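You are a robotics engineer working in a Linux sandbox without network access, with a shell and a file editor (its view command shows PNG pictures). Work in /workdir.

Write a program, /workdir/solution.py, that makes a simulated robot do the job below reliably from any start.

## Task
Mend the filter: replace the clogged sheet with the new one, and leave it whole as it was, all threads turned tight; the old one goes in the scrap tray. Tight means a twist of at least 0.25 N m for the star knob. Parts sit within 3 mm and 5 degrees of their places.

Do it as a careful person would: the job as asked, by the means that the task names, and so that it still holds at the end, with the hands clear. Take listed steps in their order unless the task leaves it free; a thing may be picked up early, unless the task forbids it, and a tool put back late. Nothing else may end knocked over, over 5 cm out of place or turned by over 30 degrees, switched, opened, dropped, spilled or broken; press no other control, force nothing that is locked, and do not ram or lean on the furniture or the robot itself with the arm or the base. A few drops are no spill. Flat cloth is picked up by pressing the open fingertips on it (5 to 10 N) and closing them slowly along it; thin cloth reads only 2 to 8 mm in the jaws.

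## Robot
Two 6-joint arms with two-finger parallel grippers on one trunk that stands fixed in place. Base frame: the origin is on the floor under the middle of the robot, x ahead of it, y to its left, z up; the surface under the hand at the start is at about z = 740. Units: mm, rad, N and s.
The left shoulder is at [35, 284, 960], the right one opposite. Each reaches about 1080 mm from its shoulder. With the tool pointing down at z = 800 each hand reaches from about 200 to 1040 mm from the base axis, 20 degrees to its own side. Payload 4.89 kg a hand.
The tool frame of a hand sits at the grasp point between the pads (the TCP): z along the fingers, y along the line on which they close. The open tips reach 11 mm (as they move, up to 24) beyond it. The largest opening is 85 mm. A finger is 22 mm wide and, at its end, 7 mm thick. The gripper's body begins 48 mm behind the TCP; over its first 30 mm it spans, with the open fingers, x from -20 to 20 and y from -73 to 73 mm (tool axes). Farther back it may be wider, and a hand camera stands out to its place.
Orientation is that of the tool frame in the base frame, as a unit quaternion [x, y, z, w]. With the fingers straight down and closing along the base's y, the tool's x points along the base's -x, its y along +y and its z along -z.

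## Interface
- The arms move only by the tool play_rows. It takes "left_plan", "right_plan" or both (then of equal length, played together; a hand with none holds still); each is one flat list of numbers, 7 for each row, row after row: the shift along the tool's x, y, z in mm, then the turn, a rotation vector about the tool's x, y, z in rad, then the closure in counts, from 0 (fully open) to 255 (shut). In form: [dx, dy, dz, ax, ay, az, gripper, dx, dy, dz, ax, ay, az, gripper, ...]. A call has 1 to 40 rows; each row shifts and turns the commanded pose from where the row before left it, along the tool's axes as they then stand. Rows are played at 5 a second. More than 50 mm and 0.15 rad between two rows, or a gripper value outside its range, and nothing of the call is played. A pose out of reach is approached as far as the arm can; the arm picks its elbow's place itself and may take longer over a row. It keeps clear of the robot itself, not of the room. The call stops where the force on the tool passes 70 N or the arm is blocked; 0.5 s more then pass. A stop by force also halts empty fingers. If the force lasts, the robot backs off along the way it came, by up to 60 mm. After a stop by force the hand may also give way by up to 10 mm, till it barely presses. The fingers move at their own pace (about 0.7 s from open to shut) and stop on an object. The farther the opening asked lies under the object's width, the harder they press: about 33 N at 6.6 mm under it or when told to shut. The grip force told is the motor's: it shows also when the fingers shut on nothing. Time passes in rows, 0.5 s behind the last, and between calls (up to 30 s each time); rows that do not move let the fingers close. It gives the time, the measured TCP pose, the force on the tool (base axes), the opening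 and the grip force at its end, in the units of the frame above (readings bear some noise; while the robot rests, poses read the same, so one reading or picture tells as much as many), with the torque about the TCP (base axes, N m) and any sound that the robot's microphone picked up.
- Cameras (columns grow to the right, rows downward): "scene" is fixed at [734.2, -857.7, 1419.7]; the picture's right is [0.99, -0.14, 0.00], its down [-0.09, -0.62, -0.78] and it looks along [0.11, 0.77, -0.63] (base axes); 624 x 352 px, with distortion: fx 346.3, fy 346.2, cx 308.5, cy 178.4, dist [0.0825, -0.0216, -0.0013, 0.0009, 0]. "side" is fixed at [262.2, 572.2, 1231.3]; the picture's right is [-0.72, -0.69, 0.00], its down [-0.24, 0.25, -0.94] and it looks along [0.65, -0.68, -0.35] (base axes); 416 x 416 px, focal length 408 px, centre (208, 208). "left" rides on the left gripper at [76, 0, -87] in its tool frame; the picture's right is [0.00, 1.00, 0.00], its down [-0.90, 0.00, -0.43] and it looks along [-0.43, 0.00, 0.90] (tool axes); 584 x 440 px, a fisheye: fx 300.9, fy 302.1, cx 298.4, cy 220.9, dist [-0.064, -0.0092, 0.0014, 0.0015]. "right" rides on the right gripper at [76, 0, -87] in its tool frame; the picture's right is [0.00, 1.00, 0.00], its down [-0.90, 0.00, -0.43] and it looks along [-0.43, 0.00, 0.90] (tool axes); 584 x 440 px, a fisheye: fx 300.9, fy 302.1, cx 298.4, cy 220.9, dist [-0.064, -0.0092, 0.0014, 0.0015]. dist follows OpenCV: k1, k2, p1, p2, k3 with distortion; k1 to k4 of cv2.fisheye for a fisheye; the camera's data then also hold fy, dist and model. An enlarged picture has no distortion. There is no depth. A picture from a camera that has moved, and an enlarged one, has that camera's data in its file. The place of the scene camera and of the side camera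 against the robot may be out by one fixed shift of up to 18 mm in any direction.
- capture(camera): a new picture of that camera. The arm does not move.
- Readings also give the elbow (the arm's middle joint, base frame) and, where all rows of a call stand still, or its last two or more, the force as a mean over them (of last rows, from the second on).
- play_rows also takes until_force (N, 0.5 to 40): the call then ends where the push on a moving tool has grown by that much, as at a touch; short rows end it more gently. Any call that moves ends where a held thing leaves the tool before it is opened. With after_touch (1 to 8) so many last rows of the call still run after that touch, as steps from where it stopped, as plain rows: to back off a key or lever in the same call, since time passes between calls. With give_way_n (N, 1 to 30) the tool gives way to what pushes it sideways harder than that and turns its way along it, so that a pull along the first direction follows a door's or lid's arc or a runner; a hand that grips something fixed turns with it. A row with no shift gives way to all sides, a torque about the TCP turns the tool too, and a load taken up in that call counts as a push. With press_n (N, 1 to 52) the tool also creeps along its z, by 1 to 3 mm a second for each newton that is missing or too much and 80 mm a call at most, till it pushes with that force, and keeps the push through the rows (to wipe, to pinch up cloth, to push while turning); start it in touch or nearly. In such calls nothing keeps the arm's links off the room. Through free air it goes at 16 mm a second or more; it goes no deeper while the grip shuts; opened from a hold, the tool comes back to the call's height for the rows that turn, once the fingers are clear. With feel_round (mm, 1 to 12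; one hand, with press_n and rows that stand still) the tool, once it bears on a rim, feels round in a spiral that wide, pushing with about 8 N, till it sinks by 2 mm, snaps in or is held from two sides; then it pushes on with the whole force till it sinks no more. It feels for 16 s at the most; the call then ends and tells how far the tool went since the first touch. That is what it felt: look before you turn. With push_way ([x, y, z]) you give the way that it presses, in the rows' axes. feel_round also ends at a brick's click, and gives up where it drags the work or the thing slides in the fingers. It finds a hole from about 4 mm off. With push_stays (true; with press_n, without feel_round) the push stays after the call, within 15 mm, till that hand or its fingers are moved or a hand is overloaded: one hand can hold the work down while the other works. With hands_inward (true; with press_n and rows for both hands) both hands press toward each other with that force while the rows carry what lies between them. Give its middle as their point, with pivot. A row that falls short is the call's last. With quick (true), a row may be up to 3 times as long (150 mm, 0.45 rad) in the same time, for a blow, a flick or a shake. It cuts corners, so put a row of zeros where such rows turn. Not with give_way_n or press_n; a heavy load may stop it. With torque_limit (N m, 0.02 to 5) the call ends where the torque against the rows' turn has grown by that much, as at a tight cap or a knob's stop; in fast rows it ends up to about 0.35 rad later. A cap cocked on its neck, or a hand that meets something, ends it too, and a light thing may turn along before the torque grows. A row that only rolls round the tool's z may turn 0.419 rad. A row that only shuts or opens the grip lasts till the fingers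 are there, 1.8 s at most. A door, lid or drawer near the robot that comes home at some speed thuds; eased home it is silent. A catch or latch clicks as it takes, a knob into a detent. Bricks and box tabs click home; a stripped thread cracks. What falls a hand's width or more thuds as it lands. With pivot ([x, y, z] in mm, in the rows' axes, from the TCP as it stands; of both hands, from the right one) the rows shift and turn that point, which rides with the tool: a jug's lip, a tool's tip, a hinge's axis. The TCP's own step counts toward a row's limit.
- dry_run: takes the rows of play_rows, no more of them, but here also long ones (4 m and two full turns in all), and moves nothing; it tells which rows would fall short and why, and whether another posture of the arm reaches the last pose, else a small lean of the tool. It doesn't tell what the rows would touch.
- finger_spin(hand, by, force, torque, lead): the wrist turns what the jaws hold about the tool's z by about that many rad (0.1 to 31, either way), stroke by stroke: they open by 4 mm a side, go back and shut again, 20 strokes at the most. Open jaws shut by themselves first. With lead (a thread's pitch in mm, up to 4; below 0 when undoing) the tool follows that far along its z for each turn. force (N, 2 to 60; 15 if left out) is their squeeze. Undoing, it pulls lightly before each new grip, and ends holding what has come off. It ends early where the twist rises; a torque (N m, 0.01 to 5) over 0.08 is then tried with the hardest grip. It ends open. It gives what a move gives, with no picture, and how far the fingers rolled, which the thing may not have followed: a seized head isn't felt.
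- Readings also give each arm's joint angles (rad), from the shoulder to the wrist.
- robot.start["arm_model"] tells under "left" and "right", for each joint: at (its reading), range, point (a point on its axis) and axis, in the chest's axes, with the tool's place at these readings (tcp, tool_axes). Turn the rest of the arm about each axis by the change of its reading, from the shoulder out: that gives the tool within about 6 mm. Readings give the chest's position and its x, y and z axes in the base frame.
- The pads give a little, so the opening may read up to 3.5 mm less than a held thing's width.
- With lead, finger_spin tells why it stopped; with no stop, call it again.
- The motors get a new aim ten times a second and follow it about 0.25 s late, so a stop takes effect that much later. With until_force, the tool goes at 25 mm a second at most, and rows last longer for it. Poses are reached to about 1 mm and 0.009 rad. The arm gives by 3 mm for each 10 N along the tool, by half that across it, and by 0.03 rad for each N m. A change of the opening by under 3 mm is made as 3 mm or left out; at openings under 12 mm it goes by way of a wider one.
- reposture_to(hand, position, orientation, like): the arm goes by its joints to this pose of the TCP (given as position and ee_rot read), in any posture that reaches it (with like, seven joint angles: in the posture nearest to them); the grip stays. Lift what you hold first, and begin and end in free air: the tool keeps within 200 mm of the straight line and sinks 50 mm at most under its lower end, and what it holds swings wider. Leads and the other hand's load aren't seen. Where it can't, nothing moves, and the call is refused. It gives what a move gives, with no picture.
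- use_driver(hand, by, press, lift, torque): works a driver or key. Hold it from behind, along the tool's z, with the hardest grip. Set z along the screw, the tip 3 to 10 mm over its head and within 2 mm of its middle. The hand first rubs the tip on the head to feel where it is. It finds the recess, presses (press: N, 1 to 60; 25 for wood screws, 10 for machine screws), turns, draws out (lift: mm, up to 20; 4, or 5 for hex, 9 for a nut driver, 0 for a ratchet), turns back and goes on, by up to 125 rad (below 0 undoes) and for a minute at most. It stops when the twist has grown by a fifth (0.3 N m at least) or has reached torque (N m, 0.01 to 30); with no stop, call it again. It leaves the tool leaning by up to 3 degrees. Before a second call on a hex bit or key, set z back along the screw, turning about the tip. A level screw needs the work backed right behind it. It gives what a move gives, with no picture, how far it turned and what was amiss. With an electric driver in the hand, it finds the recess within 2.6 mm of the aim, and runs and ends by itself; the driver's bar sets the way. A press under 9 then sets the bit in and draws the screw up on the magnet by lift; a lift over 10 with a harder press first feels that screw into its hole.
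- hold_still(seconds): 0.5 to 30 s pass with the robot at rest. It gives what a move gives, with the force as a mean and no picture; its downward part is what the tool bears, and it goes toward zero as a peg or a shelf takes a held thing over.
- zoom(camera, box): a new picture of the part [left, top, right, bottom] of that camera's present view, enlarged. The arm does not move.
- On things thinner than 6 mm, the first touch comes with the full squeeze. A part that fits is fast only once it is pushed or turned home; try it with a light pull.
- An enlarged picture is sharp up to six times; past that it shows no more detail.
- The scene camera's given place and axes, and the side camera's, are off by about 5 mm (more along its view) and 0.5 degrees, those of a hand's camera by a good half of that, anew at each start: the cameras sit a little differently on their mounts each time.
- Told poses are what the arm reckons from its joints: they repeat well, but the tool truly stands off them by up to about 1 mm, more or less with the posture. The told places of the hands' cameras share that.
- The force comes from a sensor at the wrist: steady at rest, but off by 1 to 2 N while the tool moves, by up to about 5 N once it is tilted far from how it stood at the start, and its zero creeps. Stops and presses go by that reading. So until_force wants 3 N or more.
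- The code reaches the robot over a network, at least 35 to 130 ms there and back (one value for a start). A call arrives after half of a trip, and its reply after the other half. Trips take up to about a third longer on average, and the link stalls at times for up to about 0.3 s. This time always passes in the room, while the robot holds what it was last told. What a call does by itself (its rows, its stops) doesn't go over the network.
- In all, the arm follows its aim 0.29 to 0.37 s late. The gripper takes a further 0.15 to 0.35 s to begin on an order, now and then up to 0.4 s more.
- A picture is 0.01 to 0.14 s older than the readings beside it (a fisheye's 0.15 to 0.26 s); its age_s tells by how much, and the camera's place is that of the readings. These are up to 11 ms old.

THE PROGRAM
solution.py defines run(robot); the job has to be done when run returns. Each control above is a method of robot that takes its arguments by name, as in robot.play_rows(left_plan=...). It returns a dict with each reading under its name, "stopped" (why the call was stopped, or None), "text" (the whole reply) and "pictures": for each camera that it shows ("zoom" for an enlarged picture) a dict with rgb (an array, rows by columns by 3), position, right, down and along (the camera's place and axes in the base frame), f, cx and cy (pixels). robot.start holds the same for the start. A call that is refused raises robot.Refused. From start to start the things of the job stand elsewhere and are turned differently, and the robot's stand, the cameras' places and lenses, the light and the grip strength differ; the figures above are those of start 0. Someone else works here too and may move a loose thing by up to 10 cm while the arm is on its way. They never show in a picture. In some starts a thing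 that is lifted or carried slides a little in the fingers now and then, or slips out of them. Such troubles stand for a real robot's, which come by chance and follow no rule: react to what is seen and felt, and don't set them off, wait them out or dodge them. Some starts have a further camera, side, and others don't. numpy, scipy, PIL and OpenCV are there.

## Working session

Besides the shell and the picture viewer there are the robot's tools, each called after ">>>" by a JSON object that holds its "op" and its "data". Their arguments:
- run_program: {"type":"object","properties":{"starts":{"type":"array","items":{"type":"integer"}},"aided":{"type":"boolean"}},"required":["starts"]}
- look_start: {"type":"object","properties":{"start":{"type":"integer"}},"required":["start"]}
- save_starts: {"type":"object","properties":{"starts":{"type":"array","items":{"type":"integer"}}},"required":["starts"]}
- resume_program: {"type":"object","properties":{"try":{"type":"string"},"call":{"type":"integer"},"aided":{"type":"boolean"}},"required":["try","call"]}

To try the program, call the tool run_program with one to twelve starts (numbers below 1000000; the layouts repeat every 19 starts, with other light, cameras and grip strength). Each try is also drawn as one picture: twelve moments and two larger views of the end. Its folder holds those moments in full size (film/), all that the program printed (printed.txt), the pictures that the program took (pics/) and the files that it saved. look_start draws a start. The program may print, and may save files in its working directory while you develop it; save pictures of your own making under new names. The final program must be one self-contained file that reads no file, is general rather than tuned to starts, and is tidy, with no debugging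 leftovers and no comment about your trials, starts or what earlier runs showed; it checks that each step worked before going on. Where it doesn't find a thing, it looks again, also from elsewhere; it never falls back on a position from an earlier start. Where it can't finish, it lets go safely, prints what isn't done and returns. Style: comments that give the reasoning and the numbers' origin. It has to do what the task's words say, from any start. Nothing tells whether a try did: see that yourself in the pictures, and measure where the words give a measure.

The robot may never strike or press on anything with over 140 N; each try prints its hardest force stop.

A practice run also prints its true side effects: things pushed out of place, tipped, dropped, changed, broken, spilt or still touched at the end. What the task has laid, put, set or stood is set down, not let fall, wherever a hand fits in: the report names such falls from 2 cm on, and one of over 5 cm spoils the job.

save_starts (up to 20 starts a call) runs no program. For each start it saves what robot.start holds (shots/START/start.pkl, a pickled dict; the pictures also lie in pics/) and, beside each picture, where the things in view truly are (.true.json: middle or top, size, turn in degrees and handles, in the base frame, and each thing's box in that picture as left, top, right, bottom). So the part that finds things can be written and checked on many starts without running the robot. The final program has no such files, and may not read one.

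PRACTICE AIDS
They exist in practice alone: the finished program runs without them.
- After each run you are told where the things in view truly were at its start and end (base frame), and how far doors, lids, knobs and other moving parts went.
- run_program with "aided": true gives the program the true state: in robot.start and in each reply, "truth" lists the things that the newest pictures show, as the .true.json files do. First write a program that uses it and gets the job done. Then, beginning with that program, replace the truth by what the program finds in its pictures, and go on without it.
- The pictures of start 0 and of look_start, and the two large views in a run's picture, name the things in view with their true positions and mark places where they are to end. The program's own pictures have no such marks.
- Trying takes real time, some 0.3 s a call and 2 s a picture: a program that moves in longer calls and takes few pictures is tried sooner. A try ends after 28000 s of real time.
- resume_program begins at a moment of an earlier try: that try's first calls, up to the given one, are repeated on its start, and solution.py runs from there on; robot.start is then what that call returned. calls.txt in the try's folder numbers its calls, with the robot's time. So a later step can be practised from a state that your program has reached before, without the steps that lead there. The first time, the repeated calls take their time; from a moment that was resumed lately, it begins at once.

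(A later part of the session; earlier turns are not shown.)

View /tmp/m_scene0.png

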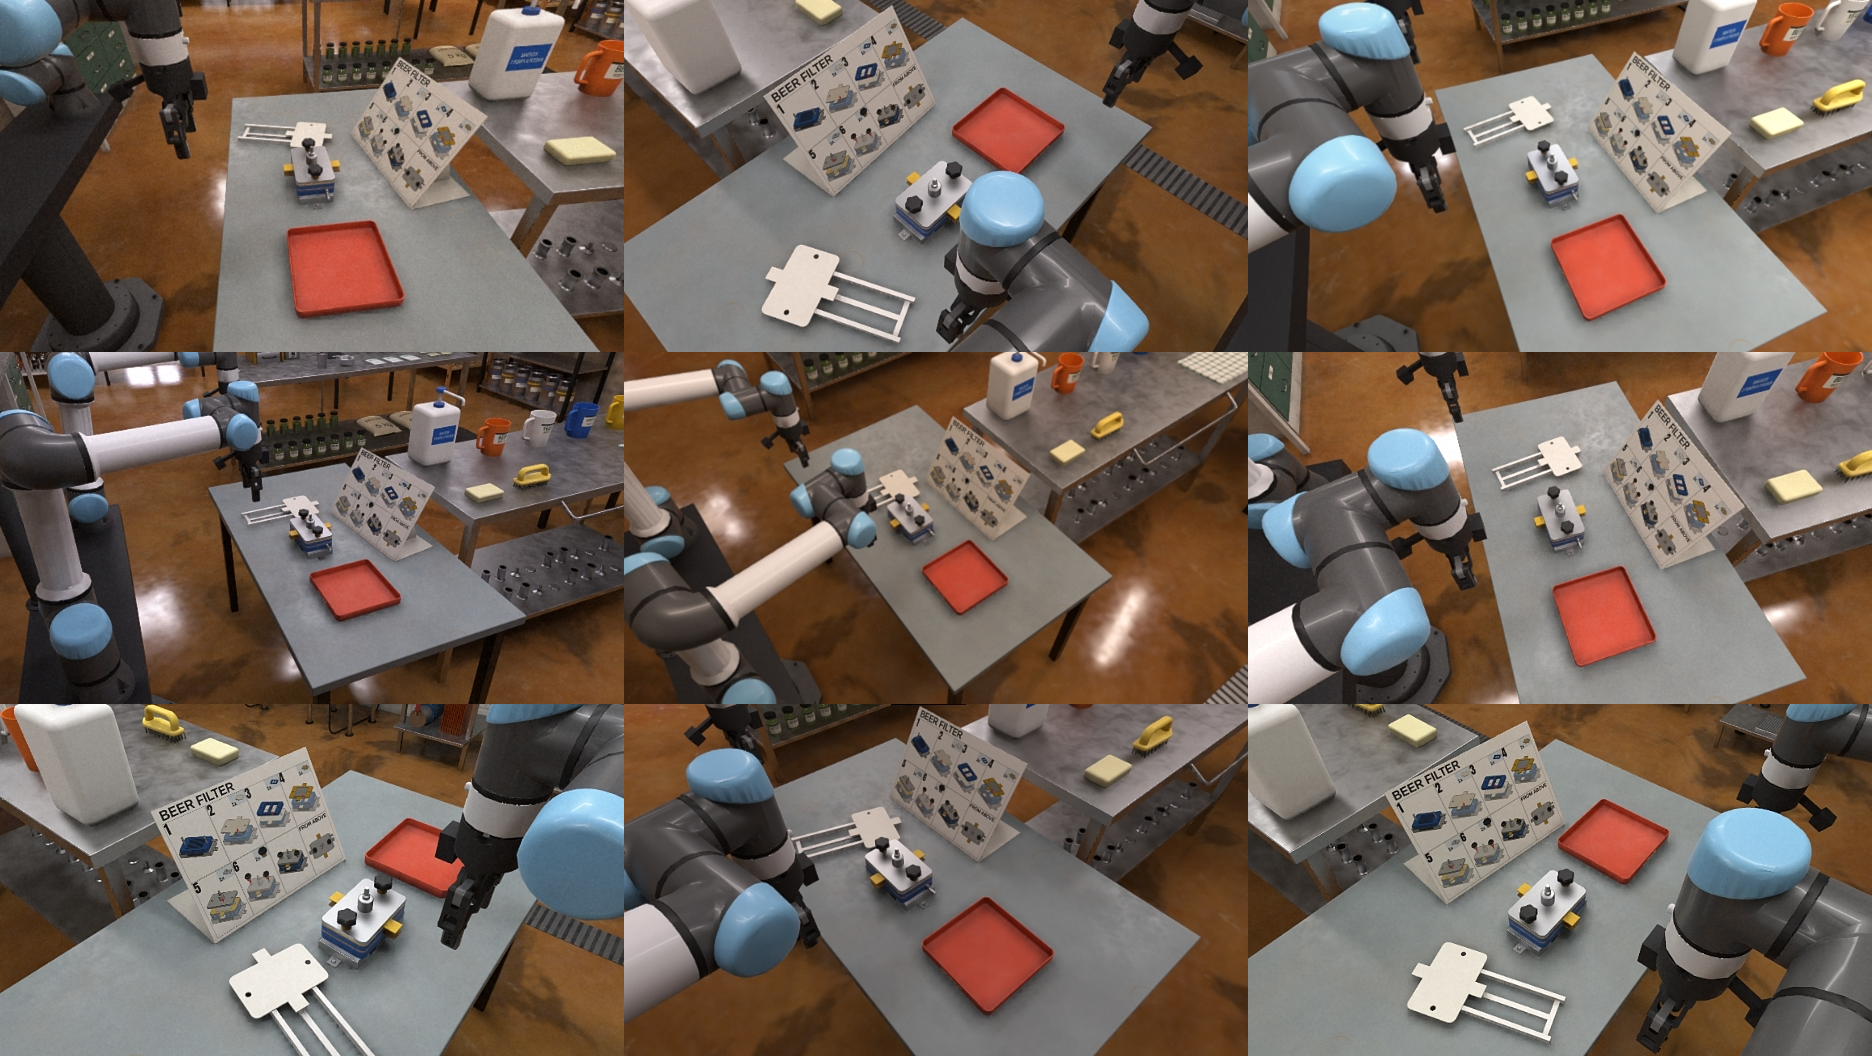

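View /tmp/m_scene1.png

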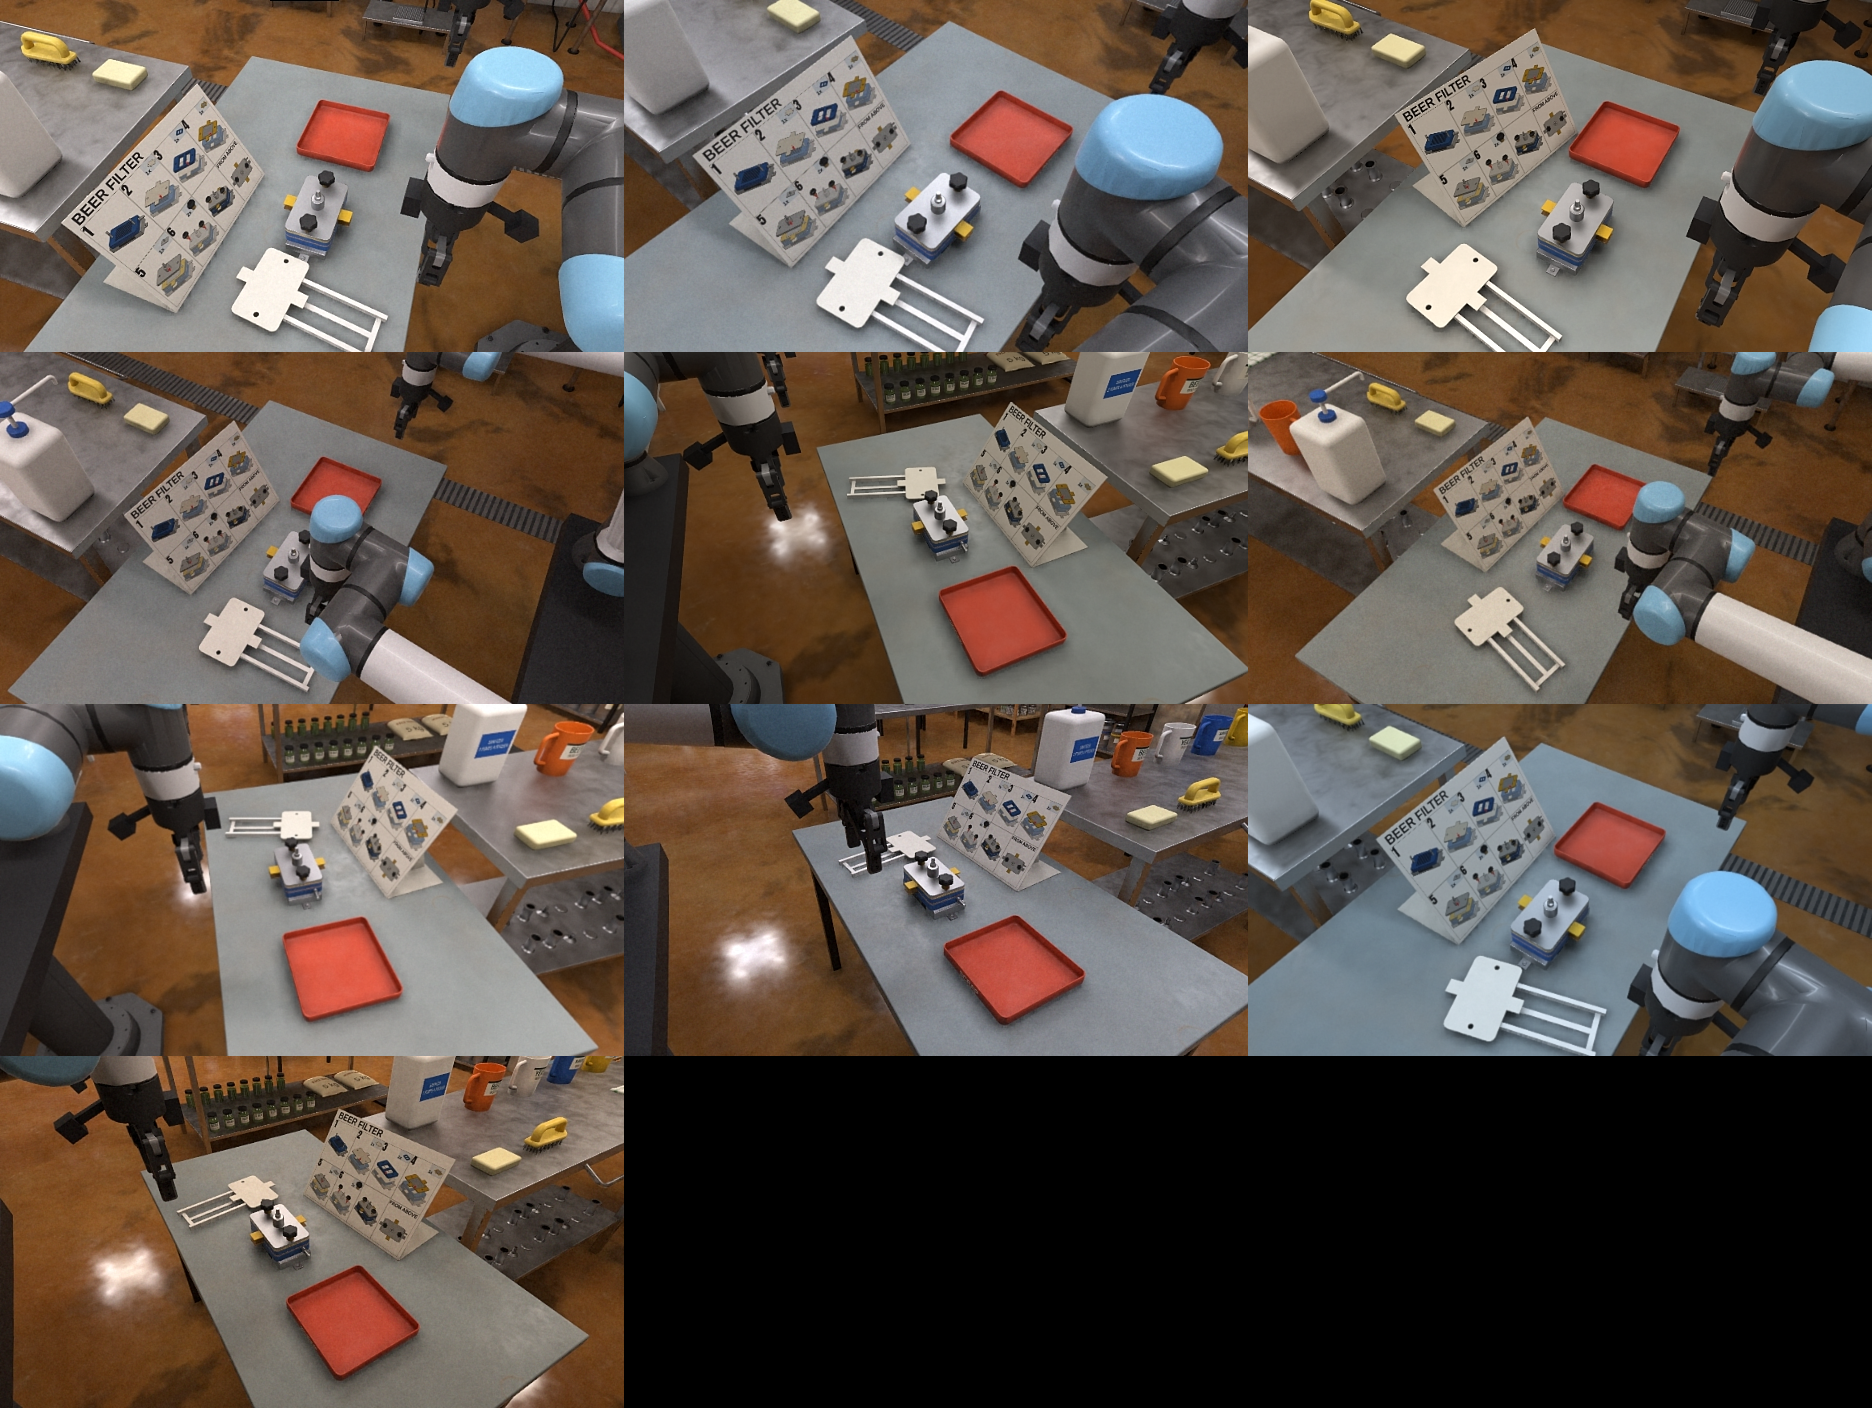

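View /tmp/m_left0.png

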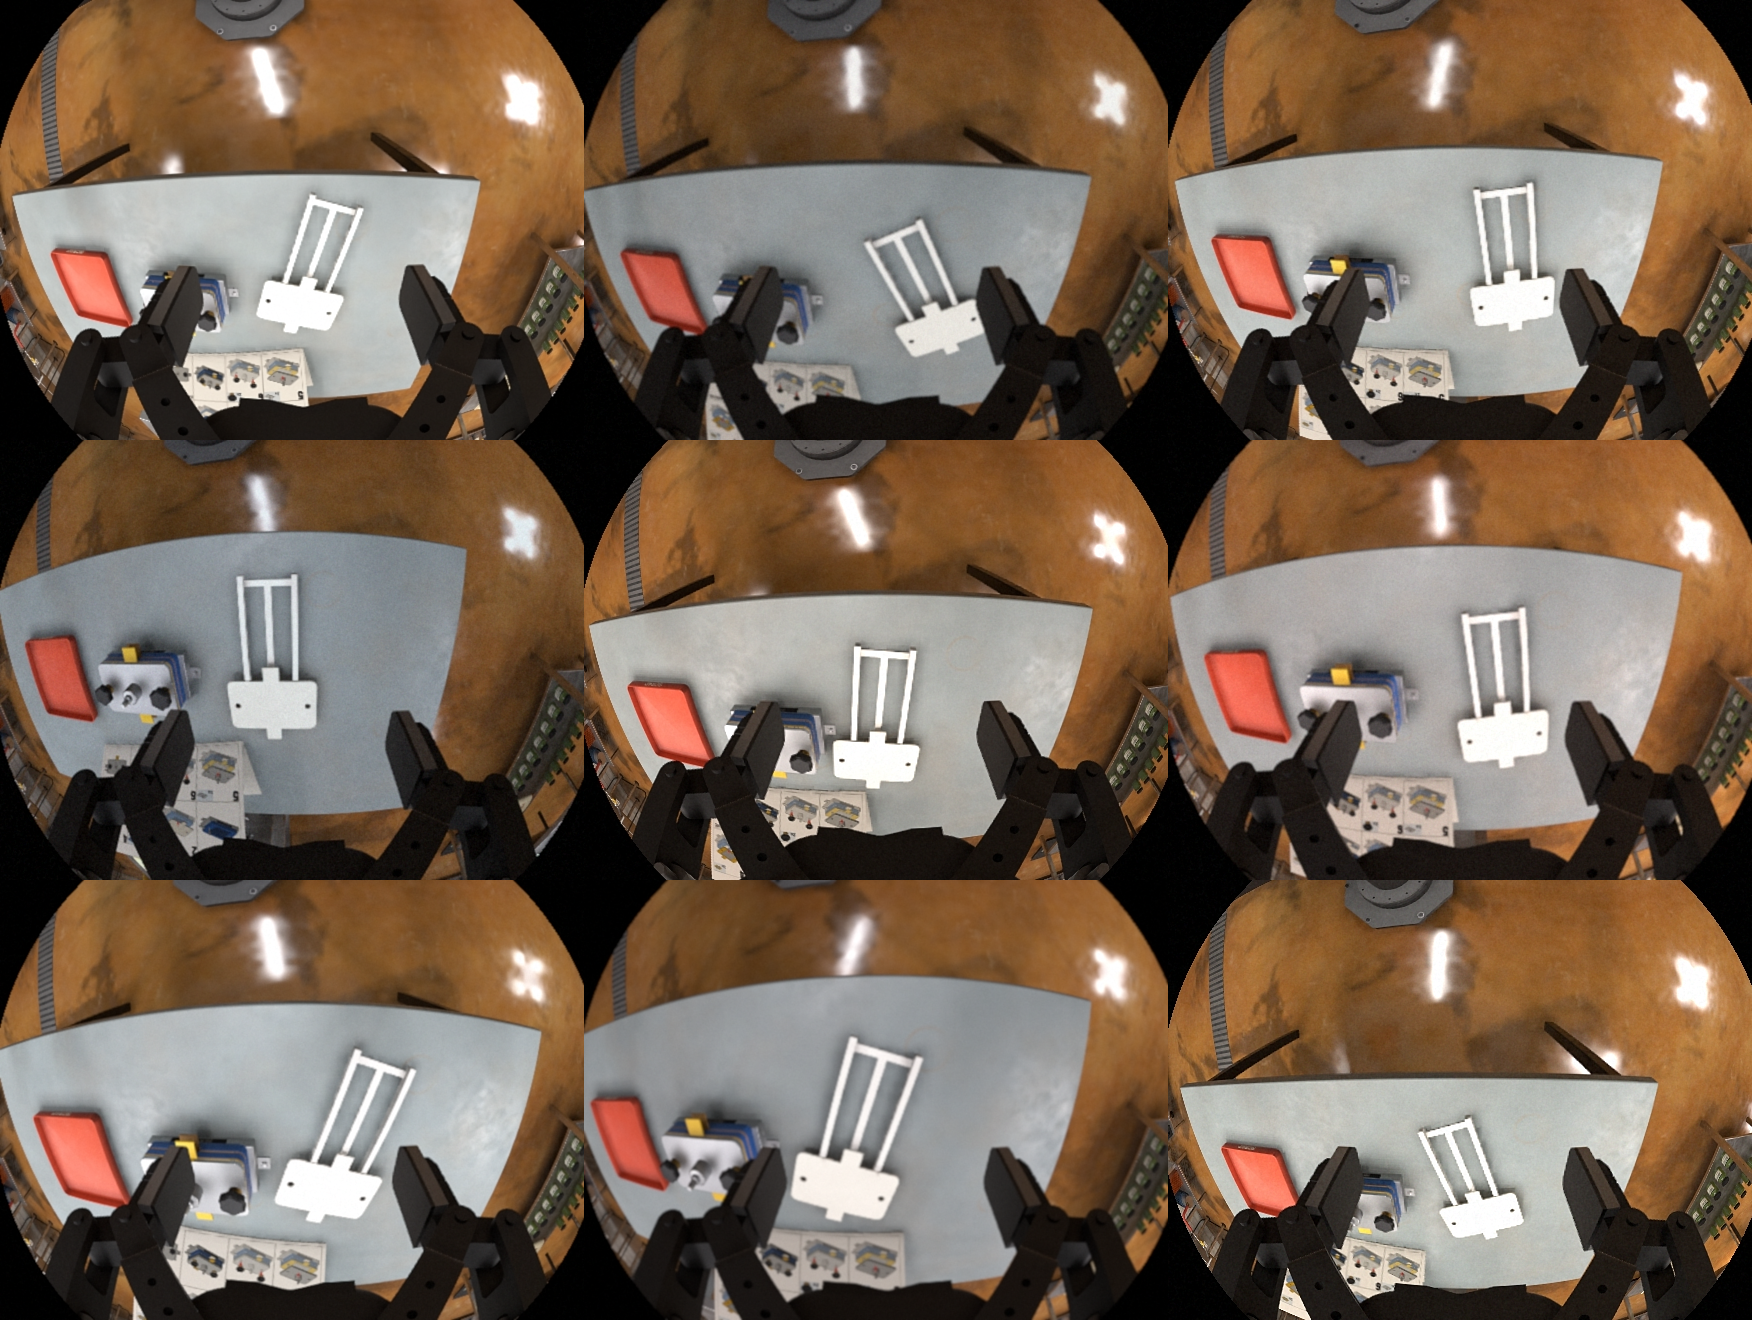

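```bash
mkdir -p /workdir/dev; cd /workdir; cat > dev/core.py <<'E'
import numpy as np, cv2, pickle
from scipy.spatial.transform import Rotation as Rot
DOWN = Rot.from_quat([0,1,0,0])
def pose(r,h): return np.array(r[h+'_position'],float), Rot.from_quat(r[h+'_ee_rot'])
def rows_to(p0,R0,p1,R1,g,step=45.,turn=0.14):
    rv=(R0.inv()*R1).as_rotvec()
    n=int(max(1,np.ceil(np.linalg.norm(p1-p0)/step),np.ceil(np.linalg.norm(rv)/turn)))
    out=[]
    for i in range(n):
        Ri=R0*Rot.from_rotvec(rv*i/n)
        out.append([*Ri.inv().apply((p1-p0)/n),*(rv/n),g])
    return out
class B:
    def __init__(s,robot):
        s.robot=robot; s.r=robot.start; s.g={'left':0,'right':0}; s.n=0
    def play(s,h,rows,**k):
        for i in range(0,len(rows),40):
            s.r=s.robot.play_rows(**{h+'_plan':[float(v) for r in rows[i:i+40] for v in r]},**k)
            if s.r['stopped']: break
        return s.r
    def move(s,h,p,R=None,g=None,step=45.,turn=.14,**k):
        p0,R0=pose(s.r,h)
        if g is not None: s.g[h]=g
        R=R0 if R is None else R
        r=s.play(h,rows_to(p0,R0,np.array(p,float),R,s.g[h],step,turn),**k)
        p1,R1=pose(r,h)
        print('move',h,np.round(p,1),'err',np.round(p1-p,1),np.round((R1*R.inv()).as_rotvec(),3),'F',r[h+'_ft_force'],r[h+'_ft_torque'],'w',r[h+'_width'],r['stopped'],'t',r['time_s'])
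        return r
    def grip(s,h,g):
        s.g[h]=g
        r=s.play(h,[[0,0,0,0,0,0,g]])
        print('grip',h,g,r[h+'_width'],r[h+'_gripper_force'],r[h+'_ft_force'],r[h+'_ft_torque'],r[h+'_position'])
        return r
def tool(yaw=0,pitch=0,roll=0):
    """yaw about base z, pitch: fingers lean toward +x (deg)"""
    return Rot.from_euler('z',yaw,degrees=True)*Rot.from_euler('y',-pitch,degrees=True)*DOWN*Rot.from_euler('z',roll,degrees=True)
E
cat > dev/e1.py <<'E'
def run(robot):
    b=B(robot)
    print(robot.start.get('truth'))
    r=b.move('right',[740,-50,1000],tool(0,45))
    print(r['text']); print(r.keys(), r['pictures'].keys())
    r=robot.capture(camera='right'); print(r['text'])
    robot.zoom(camera='right',box=[150,60,450,290])
    r=b.move('right',[860,-50,950],tool(0,0))
    robot.capture(camera='right')
    robot.zoom(camera='right',box=[170,80,430,280])
    r=b.move('right',[790,-50,900],tool(0,30))
    r=b.move('right',[760,-50,850],tool(0,55))
    robot.capture(camera='right')
    robot.zoom(camera='right',box=[150,80,450,300])
    robot.zoom(camera='scene',box=[270,130,370,210])
    robot.zoom(camera='side',box=[160,200,260,300])
    robot.zoom(camera='side',box=[10,130,190,310])
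    robot.zoom(camera='side',box=[60,280,200,415])
E
cat dev/core.py dev/e1.py > solution.py
```

```text
(no output)
```

>>> {"op": "run_program", "data": {"starts": [0], "aided": true}}

```text
start 0: the program ran to its end; ended at 8 s after 14 calls; force stops 0; side effects: none; picture: runs/002_start0/film.png
truly, at the start (base frame, mm): new sheet middle [886.0, 199.0, 758.0], turned -106.0 degrees; hop screen middle [860.0, -50.0, 806.0], turned -90.0 degrees; filter frame middle [860.0, -50.0, 797.0], turned -90.0 degrees; pressure plate middle [860.0, -50.0, 840.0], turned -90.0 degrees; star knob middle [860.0, 18.0, 833.0], turned -90.0 degrees; star knob middle [860.0, -118.0, 833.0], turned -90.0 degrees; clogged sheet middle [860.0, -50.0, 788.0], turned -90.0 degrees; scrap tray top [880.0, -370.0, 744.0], turned -90.0 degrees; scrap tray middle [880.0, -370.0, 755.0], turned -90.0 degrees
truly, at the end (base frame, mm): new sheet middle [886.0, 199.0, 758.0], turned -106.0 degrees; hop screen middle [860.0, -50.0, 806.0], turned -90.0 degrees; filter frame middle [860.0, -50.0, 797.0], turned -90.0 degrees; pressure plate middle [860.0, -50.0, 840.0], turned -90.0 degrees; star knob middle [860.0, 18.0, 833.0], turned -90.0 degrees; star knob middle [860.0, -118.0, 833.0], turned -90.0 degrees; clogged sheet middle [860.0, -50.0, 788.0], turned -90.0 degrees; scrap tray top [880.0, -370.0, 744.0], turned -90.0 degrees; sheet rest middle [789.0, 227.0, 748.0], turned -106.0 degrees; scrap tray middle [880.0, -370.0, 755.0], turned -90.0 degrees; leaflet middle [1172.0, 16.0, 873.0], turned -80.0 degrees
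entre': [860.0, -50.0, 840.0], 'size': [170.0, 110.0, 65.0], 'yaw': -90.0, 'tilt': 0, 'foot_top_z': [808.0, 873.0]}, {'name': 'star knob', 'centre': [860.0, 18.0, 833.0], 'size': [41.0, 41.0, 33.0], 'yaw': -90.0, 'tilt': 0, 'foot_top_z': [817.0, 850.0]}, {'name': 'star knob', 'centre': [860.0, -118.0, 833.0], 'size': [41.0, 41.0, 33.0], 'yaw': -90.0, 'tilt': 0, 'foot_top_z': [817.0, 850.0]}, {'name': 'clogged sheet', 'centre': [860.0, -50.0, 788.0], 'size': [170.0, 166.0, 4.0], 'yaw': -90.0, 'tilt': 0, 'foot_top_z': [786.0, 790.0]}, {'name': 'scrap tray', 'top': [880.0, -370.0, 744.0], 'size': [220.0, 220.0], 'yaw': -90.0}, {'name': 'scrap tray', 'centre': [880.0, -370.0, 755.0], 'size': [230.0, 230.0, 30.0], 'yaw': -90.0, 'tilt': 0, 'foot_top_z': [740.0, 770.0]}]
move right [ 740  -50 1000] err [ 0.4 -0.2 -0.1] [-0.001 -0.     0.002] F [-1.2, -0.6, 0.3] [0.07, -0.12, 0.03] w 85.3 None t 2.3
time_s: 2.3
left_position: [523.3, 200.1, 1157.4]
left_ee_rot: [0.0, 1.0, 0.0, 0.0]
left_ft_force: [0.2, -0.6, 0.6]
left_ft_torque: [0.1, 0.03, -0.01]
left_width: 85.3
left_gripper_force: 0.0
left_joint angles: [0.18, 0.009, 0.0, 1.525, 1.534, 1.571, 0.18]
left_elbow: [62.0, 413.2, 1385.0]
right_position: [740.4, -50.2, 999.9]
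right_ee_rot: [-0.001, 0.924, 0.0, 0.383]
right_ft_force: [-1.2, -0.6, 0.3]
right_ft_torque: [0.07, -0.12, 0.03]
right_width: 85.3
right_gripper_force: 0.0
right_joint angles: [0.414, 0.538, 0.0, 1.634, 2.913, 1.859, 0.298]
right_elbow: [255.9, -326.0, 1324.9]
right joints allow a turn about the tool's z of: [2.618, -3.316]
chest position: [-0.0, -0.1, 959.9]
chest axes: [[1.0, 0.0001, 0.0], [-0.0001, 1.0, 0.0001], [0.0, -0.0001, 1.0]]
dict_keys(['stopped', 'text', 'time_s', 'left_position', 'left_ee_rot', 'left_ft_force', 'left_ft_torque', 'left_width', 'left_gripper_force', 'left_joint angles', 'left_elbow', 'right_position', 'right_ee_rot', 'right_ft_force', 'right_ft_torque', 'right_width', 'right_gripper_force', 'right_joint angles', 'right_elbow', "right joints allow a turn about the tool's z of", 'chest position', 'chest axes', 'truth', 'pictures']) dict_keys([])
taken
move right [860 -50 950] err [-0.9 -0.7 -0.7] [ 0.004  0.    -0.004] F [-0.2, -0.4, -0.4] [0.04, -0.04, 0.0] w 85.3 None t 4.5
move right [790 -50 900] err [ 0.1 -0.3  0.7] [0.    0.002 0.006] F [-0.9, 0.0, 0.5] [0.01, -0.07, -0.02] w 85.3 None t 6.2
move right [760 -50 850] err [ 0.7  0.1 -0.7] [-0.004 -0.002 -0.   ] F [-1.2, 0.5, 0.9] [-0.01, 0.0, -0.09] w 85.3 None t 7.8
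```

```bash
cd /workdir; ls -R runs/002_start0; cat runs/002_start0/calls.txt | cut -c1-200; cat runs/002_start0/pics/*zoom*.json | head -c 1500
cat > dev/mont.py <<'E'
import sys
from PIL import Image, ImageDraw
out=sys.argv[1]; cols=int(sys.argv[2]); fs=sys.argv[3:]
ims=[Image.open(f).convert('RGB') for f in fs]
w=max(i.size[0] for i in ims);h=max(i.size[1] for i in ims)
M=Image.new('RGB',(w*cols,h*((len(ims)+cols-1)//cols)))
for i,im in enumerate(ims):
    ImageDraw.Draw(im).text((3,3),'/'.join(fs[i].split('/')[-3:]),fill=(255,255,0))
    M.paste(im,((i%cols)*w,(i//cols)*h))
if M.size[0]>2000: M=M.resize((2000,int(M.size[1]*2000/M.size[0])),Image.LANCZOS)
M.save(out)
E
python3 dev/mont.py /tmp/m.png 3 $(ls runs/002_start0/pics/*.png | grep -v 000_)
```

```text
runs/002_start0:
calls.txt
film
film.png
pics
printed.txt
solution.py

runs/002_start0/film:
00_0s.png
01_0s.png
02_0s.png
03_6s.png
04_6s.png
05_6s.png
06_6s.png
07_6s.png
08_6s.png
09_8s.png
10_8s.png
11_8s.png

runs/002_start0/pics:
000_left.json
000_left.png
000_right.json
000_right.png
000_scene.json
000_scene.png
000_side.json
000_side.png
002_right.json
002_right.png
003_zoom.json
003_zoom.png
005_right.json
005_right.png
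006_zoom.json
006_zoom.png
010_right.json
010_right.png
011_zoom.json
011_zoom.png
012_zoom.json
012_zoom.png
013_zoom.json
013_zoom.png
014_zoom.json
014_zoom.png
015_zoom.json
015_zoom.png
1 2.3 s play_rows
2 2.3 s capture
3 2.4 s zoom
4 4.5 s play_rows
5 4.5 s capture
6 4.6 s zoom
7 6.2 s play_rows
8 7.8 s play_rows
9 7.8 s capture
10 7.9 s zoom
11 8.0 s zoom
12 8.0 s zoom
13 8.1 s zoom
14 8.2 s zoom
{"position": [625.0, -49.7, 1008.4], "right": [-0.0006, 1.0, -0.0024], "down": [0.3336, 0.0024, 0.9427], "along": [0.9427, -0.0002, -0.3336], "f": 450.1, "cx": 287.7, "cy": 389.3, "age_s": 0.226}{"position": [782.8, -50.1, 1037.8], "right": [0.0036, 1.0, 0.0028], "down": [0.9019, -0.0045, 0.4318], "along": [0.4318, 0.001, -0.9019], "f": 559.6, "cx": 287.5, "cy": 389.3, "age_s": 0.224}{"position": [646.2, -49.6, 837.4], "right": [0.0003, 1.0, -0.0055], "down": [0.1632, 0.0054, 0.9865], "along": [0.9866, -0.0012, -0.1632], "f": 468.4, "cx": 287.7, "cy": 357.9, "age_s": 0.219}{"position": [734.2, -857.7, 1419.7], "right": [0.9898, -0.1428, 0.0], "down": [-0.0896, -0.6215, -0.7782], "along": [0.1111, 0.7703, -0.628], "f": 1518.2, "cx": 261.9, "cy": 211.7, "age_s": 0.102}{"position": [262.2, 572.2, 1231.3], "right": [-0.7242, -0.6896, 0.0], "down": [-0.2418, 0.2539, -0.9365], "along": [0.6458, -0.6782, -0.3506], "f": 1697.2, "cx": 199.7, "cy": 33.3, "age_s": 0.096}{"position": [262.2, 572.2, 1231.3], "right": [-0.7242, -0.6896, 0.0], "down": [-0.2418, 0.2539, -0.9365], "along": [0.6458, -0.6782, -0.3506], "f": 942.9, "cx": 457.6, "cy": 180.3, "age_s": 0.089}{"position": [262.2, 572.2, 1231.3], "right": [-0.7242, -0.6896, 0.0], "down": [-0.2418, 0.2539, -0.9365], "along": [0.6458, -0.6782, -0.3506], "f": 1212.3, "cx": 439.8, "cy": -202.1, "age_s": 0.103}
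```

View /tmp/m.png

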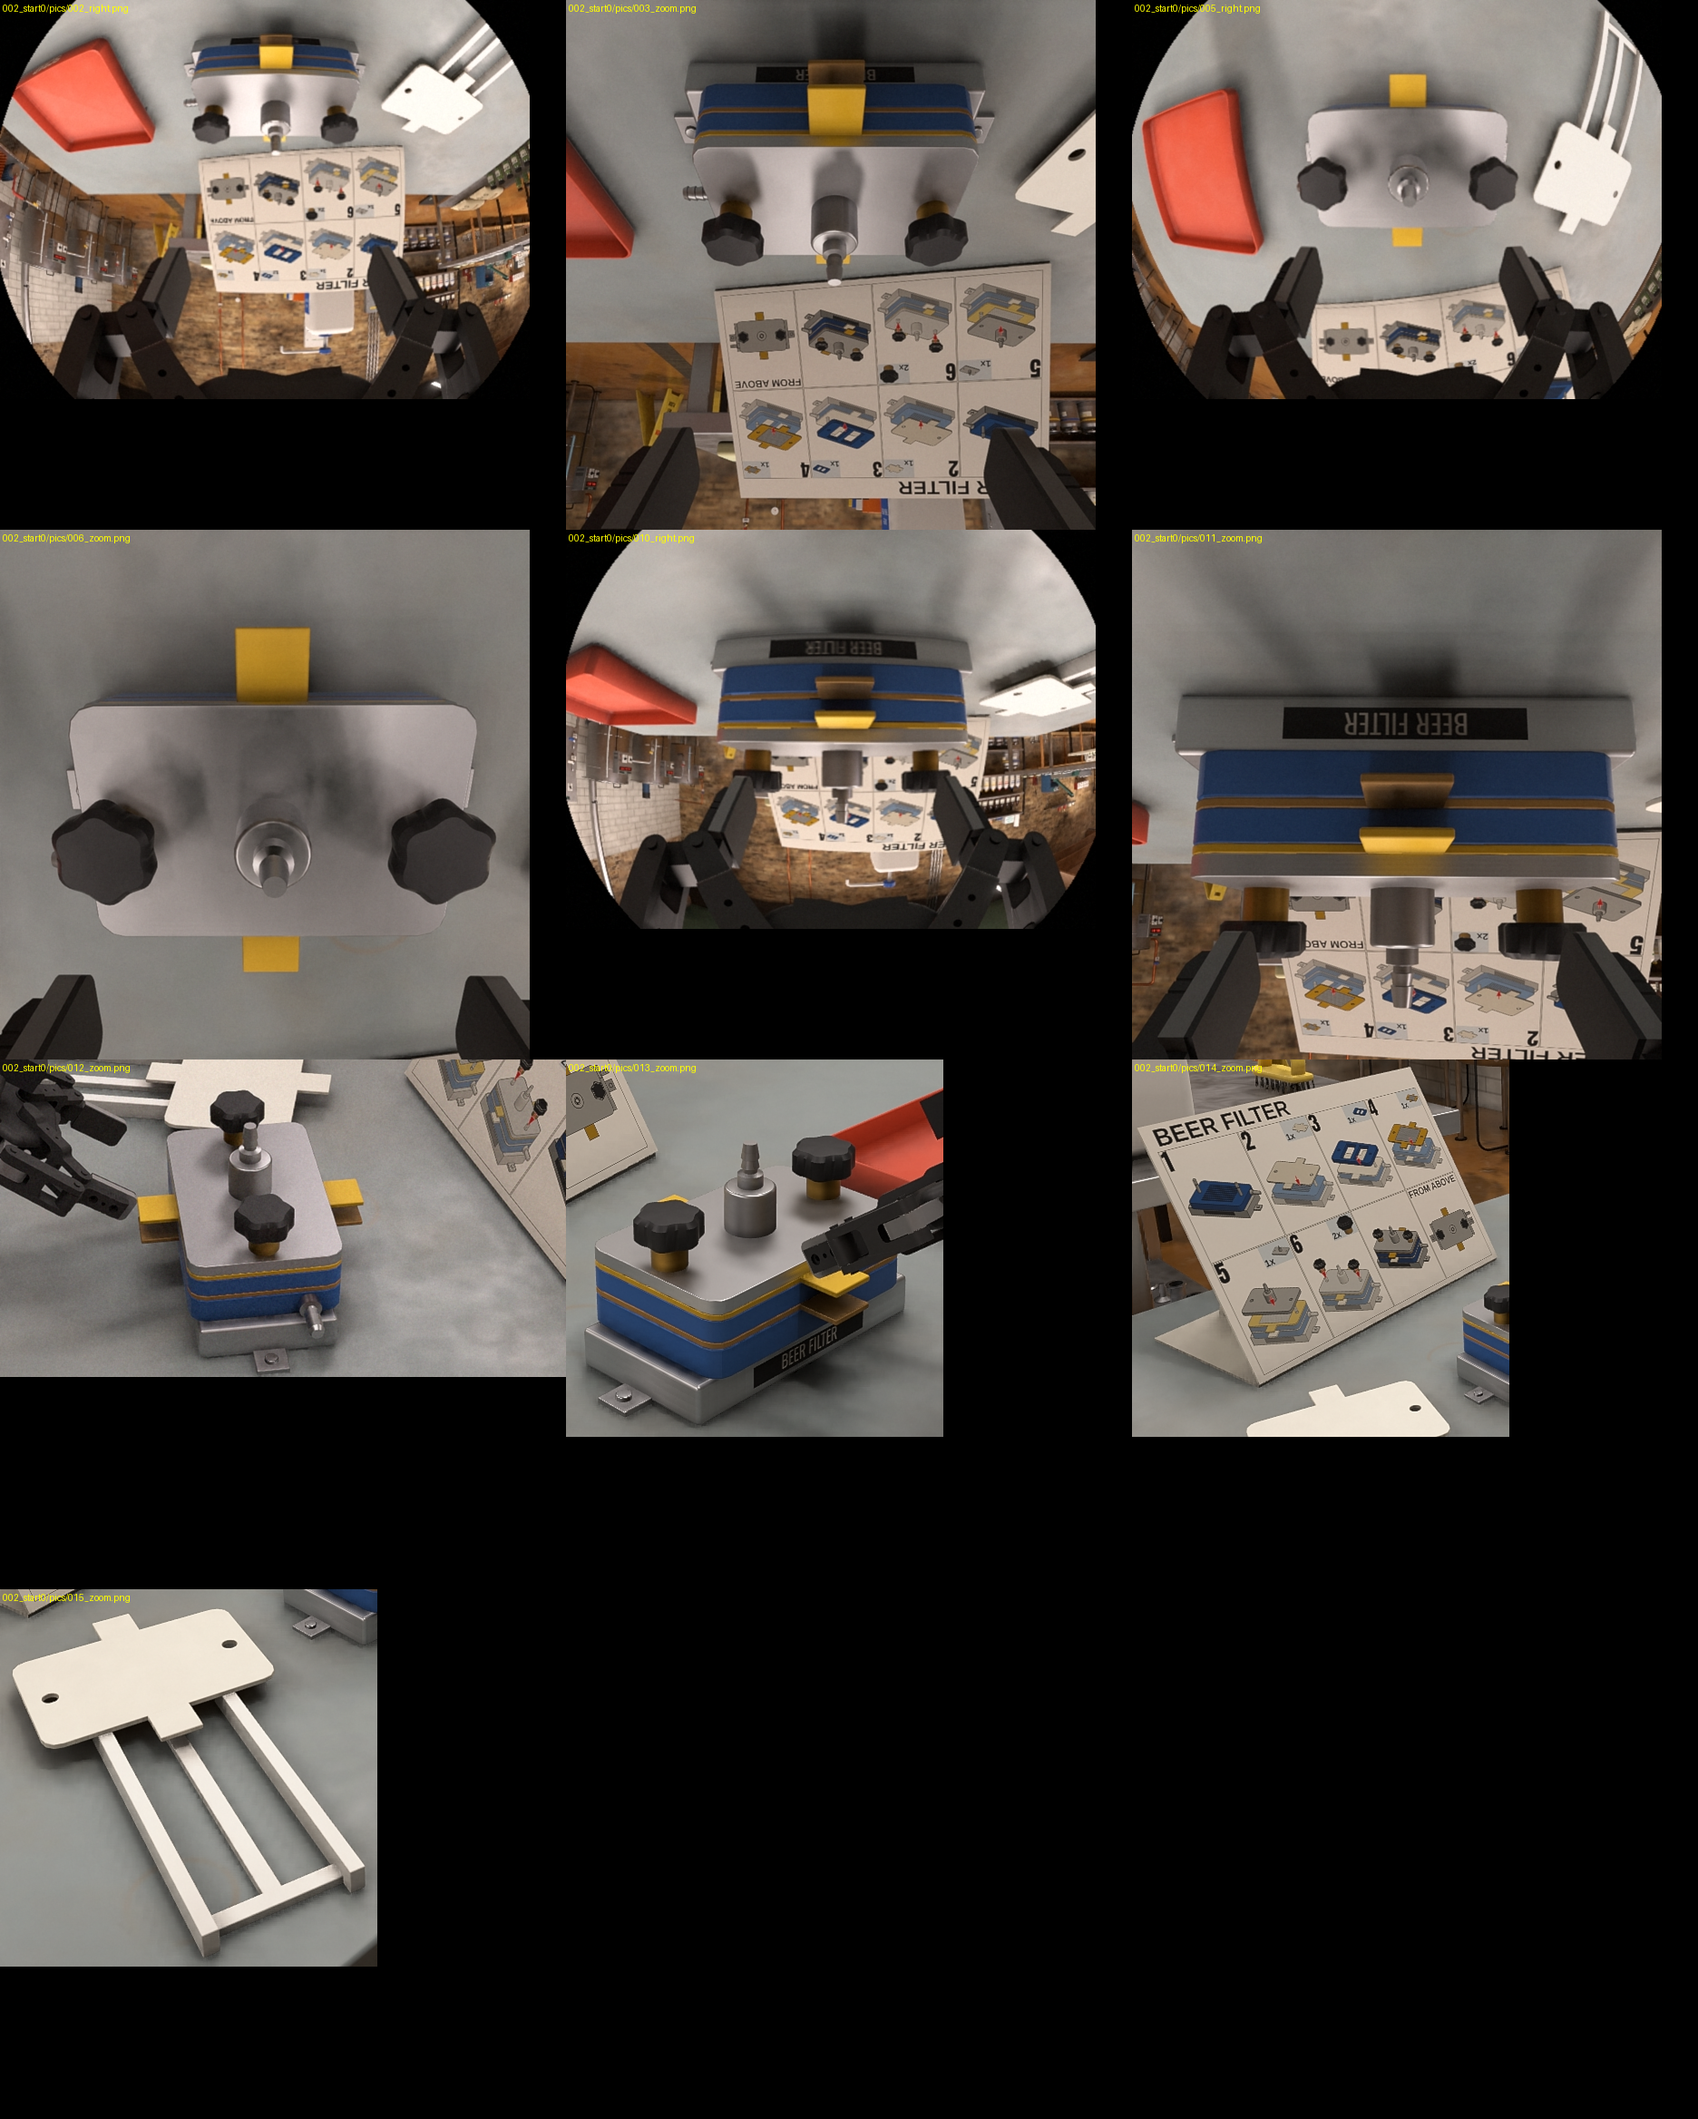

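```bash
cd /workdir; cat > dev/e2.py <<'E'
def T(r,name=None):
    for t in r.get('truth',[]):
        if name is None or name in t['name']: print('   ',{k:v for k,v in t.items()})
def run(robot):
    b=B(robot); h='right'
    b.move(h,[700,-220,820],tool())
    for g in [0,60,100,130,165,200,255]:
        b.grip(h,g)
        b.move(h,[700,-220,772],tool())
        r=b.move(h,[700,-220,745],tool(),step=2,until_force=4)
        print(r['text'].split('\n')[0:1], r['stopped'])
        r=robot.hold_still(seconds=0.5); b.r=r
        print('touch',g,r[h+'_width'],r[h+'_position'],r[h+'_ft_force'])
        b.move(h,[700,-220,780],tool())
    b.grip(h,70)
    b.move(h,[700,-220,920],tool())
    b.move(h,[860,-118,920],tool())
    b.move(h,[860,-118,855],tool(),step=10,until_force=8)
    robot.capture(camera=h)
    for i in range(3):
        r=robot.finger_spin(hand=h,by=-15,force=30,lead=-1.25); b.r=r
        print(r['text']); 
        r=robot.capture(camera=h); T(r,'knob')
        robot.zoom(camera='scene',box=[270,130,370,210])
E
cat dev/core.py dev/e2.py > solution.py
```

```text
(no output)
```

>>> {"op": "run_program", "data": {"starts": [0], "aided": true}}

```text
start 0: the program ran to its end; ended at 269 s after 50 calls; force stops 0; side effects: none; picture: runs/003_start0/film.png
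truly, at the start (base frame, mm): new sheet middle [886.0, 199.0, 758.0], turned -106.0 degrees; hop screen middle [860.0, -50.0, 806.0], turned -90.0 degrees; filter frame middle [860.0, -50.0, 797.0], turned -90.0 degrees; pressure plate middle [860.0, -50.0, 840.0], turned -90.0 degrees; star knob middle [860.0, 18.0, 833.0], turned -90.0 degrees; star knob middle [860.0, -118.0, 833.0], turned -90.0 degrees; clogged sheet middle [860.0, -50.0, 788.0], turned -90.0 degrees; scrap tray top [880.0, -370.0, 744.0], turned -90.0 degrees; scrap tray middle [880.0, -370.0, 755.0], turned -90.0 degrees
truly, at the end (base frame, mm): new sheet middle [886.0, 199.0, 758.0], turned -106.0 degrees; hop screen middle [860.0, -50.0, 806.0], turned -90.0 degrees; filter frame middle [860.0, -50.0, 797.0], turned -90.0 degrees; pressure plate middle [860.0, -50.0, 840.0], turned -90.0 degrees; star knob middle [860.0, 18.0, 833.0], turned -90.0 degrees; star knob middle [860.0, -118.0, 842.0], turned 69.0 degrees; clogged sheet middle [860.0, -50.0, 788.0], turned -90.0 degrees; scrap tray top [880.0, -370.0, 744.0], turned -90.0 degrees; scrap tray middle [880.0, -370.0, 755.0], turned -90.0 degrees; leaflet middle [1172.0, 16.0, 873.0], turned -80.0 degrees; sheet rest middle [789.0, 227.0, 748.0], turned -106.0 degrees
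gers rolled: -14.992
strokes: 6
    {'name': 'star knob', 'centre': [860.0, 18.0, 833.0], 'size': [41.0, 41.0, 33.0], 'yaw': -90.0, 'tilt': 0, 'foot_top_z': [817.0, 850.0]}
    {'name': 'star knob', 'centre': [860.0, -118.0, 837.0], 'size': [41.0, 41.0, 33.0], 'yaw': 48.0, 'tilt': 0, 'foot_top_z': [820.0, 853.0]}
time_s: 198.8
left_position: [523.3, 199.9, 1157.4]
left_ee_rot: [0.0, 1.0, 0.0, 0.0]
left_ft_force: [-0.5, -0.2, -0.2]
left_mean force: [-0.51, -0.13, -0.07]
left_ft_torque: [0.04, -0.08, 0.0]
left_width: 85.3
left_gripper_force: 0.0
left_joint angles: [0.18, 0.009, 0.0, 1.525, 1.532, 1.571, 0.18]
left_elbow: [61.9, 412.0, 1385.1]
right_position: [860.2, -117.8, 863.6]
right_ee_rot: [0.983, -0.181, -0.004, 0.006]
right_ft_force: [-0.1, -0.2, 0.0]
right_mean force: [-0.04, -0.08, -0.12]
right_ft_torque: [0.01, -0.01, 0.0]
right_width: 60.9
right_gripper_force: 0.0
right_joint angles: [0.206, 1.025, 0.0, 0.737, 1.747, 1.58, -2.569]
right_elbow: [414.0, -338.9, 1181.0]
chest position: [-0.0, -0.1, 959.9]
chest axes: [[1.0, 0.0, 0.0], [0.0, 1.0, 0.0], [0.0, 0.0, 1.0]]
fingers rolled: -12.915
strokes: 5
    {'name': 'star knob', 'centre': [860.0, 18.0, 833.0], 'size': [41.0, 41.0, 33.0], 'yaw': -90.0, 'tilt': 0, 'foot_top_z': [817.0, 850.0]}
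    {'name': 'star knob', 'centre': [860.0, -118.0, 840.0], 'size': [41.0, 41.0, 33.0], 'yaw': 69.0, 'tilt': 0, 'foot_top_z': [824.0, 857.0]}
time_s: 269.0
left_position: [523.3, 199.9, 1157.4]
left_ee_rot: [0.0, 1.0, 0.0, 0.0]
left_ft_force: [-0.6, 0.0, 0.2]
left_mean force: [-0.63, -0.12, -0.08]
left_ft_torque: [0.03, -0.08, 0.0]
left_width: 85.3
left_gripper_force: 0.1
left_joint angles: [0.18, 0.009, 0.0, 1.525, 1.532, 1.571, 0.18]
left_elbow: [61.9, 412.0, 1385.1]
right_position: [860.5, -118.0, 866.8]
right_ee_rot: [0.984, -0.181, -0.001, 0.002]
right_ft_force: [-0.4, 0.5, 0.0]
right_mean force: [-0.44, 0.19, 0.12]
right_ft_torque: [-0.08, -0.05, 0.0]
right_width: 60.9
right_gripper_force: 0.1
right_joint angles: [0.204, 1.014, 0.0, 0.749, 1.761, 1.576, -2.573]
right_elbow: [411.9, -340.0, 1184.0]
chest position: [-0.0, -0.1, 959.9]
chest axes: [[1.0, 0.0, 0.0], [0.0, 1.0, 0.0], [0.0, 0.0, 1.0]]
fingers rolled: -12.566
strokes: 5
    {'name': 'star knob', 'centre': [860.0, 18.0, 833.0], 'size': [41.0, 41.0, 33.0], 'yaw': -90.0, 'tilt': 0, 'foot_top_z': [817.0, 850.0]}
    {'name': 'star knob', 'centre': [860.0, -118.0, 842.0], 'size': [41.0, 41.0, 33.0], 'yaw': 69.0, 'tilt': 0, 'foot_top_z': [826.0, 859.0]}
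```

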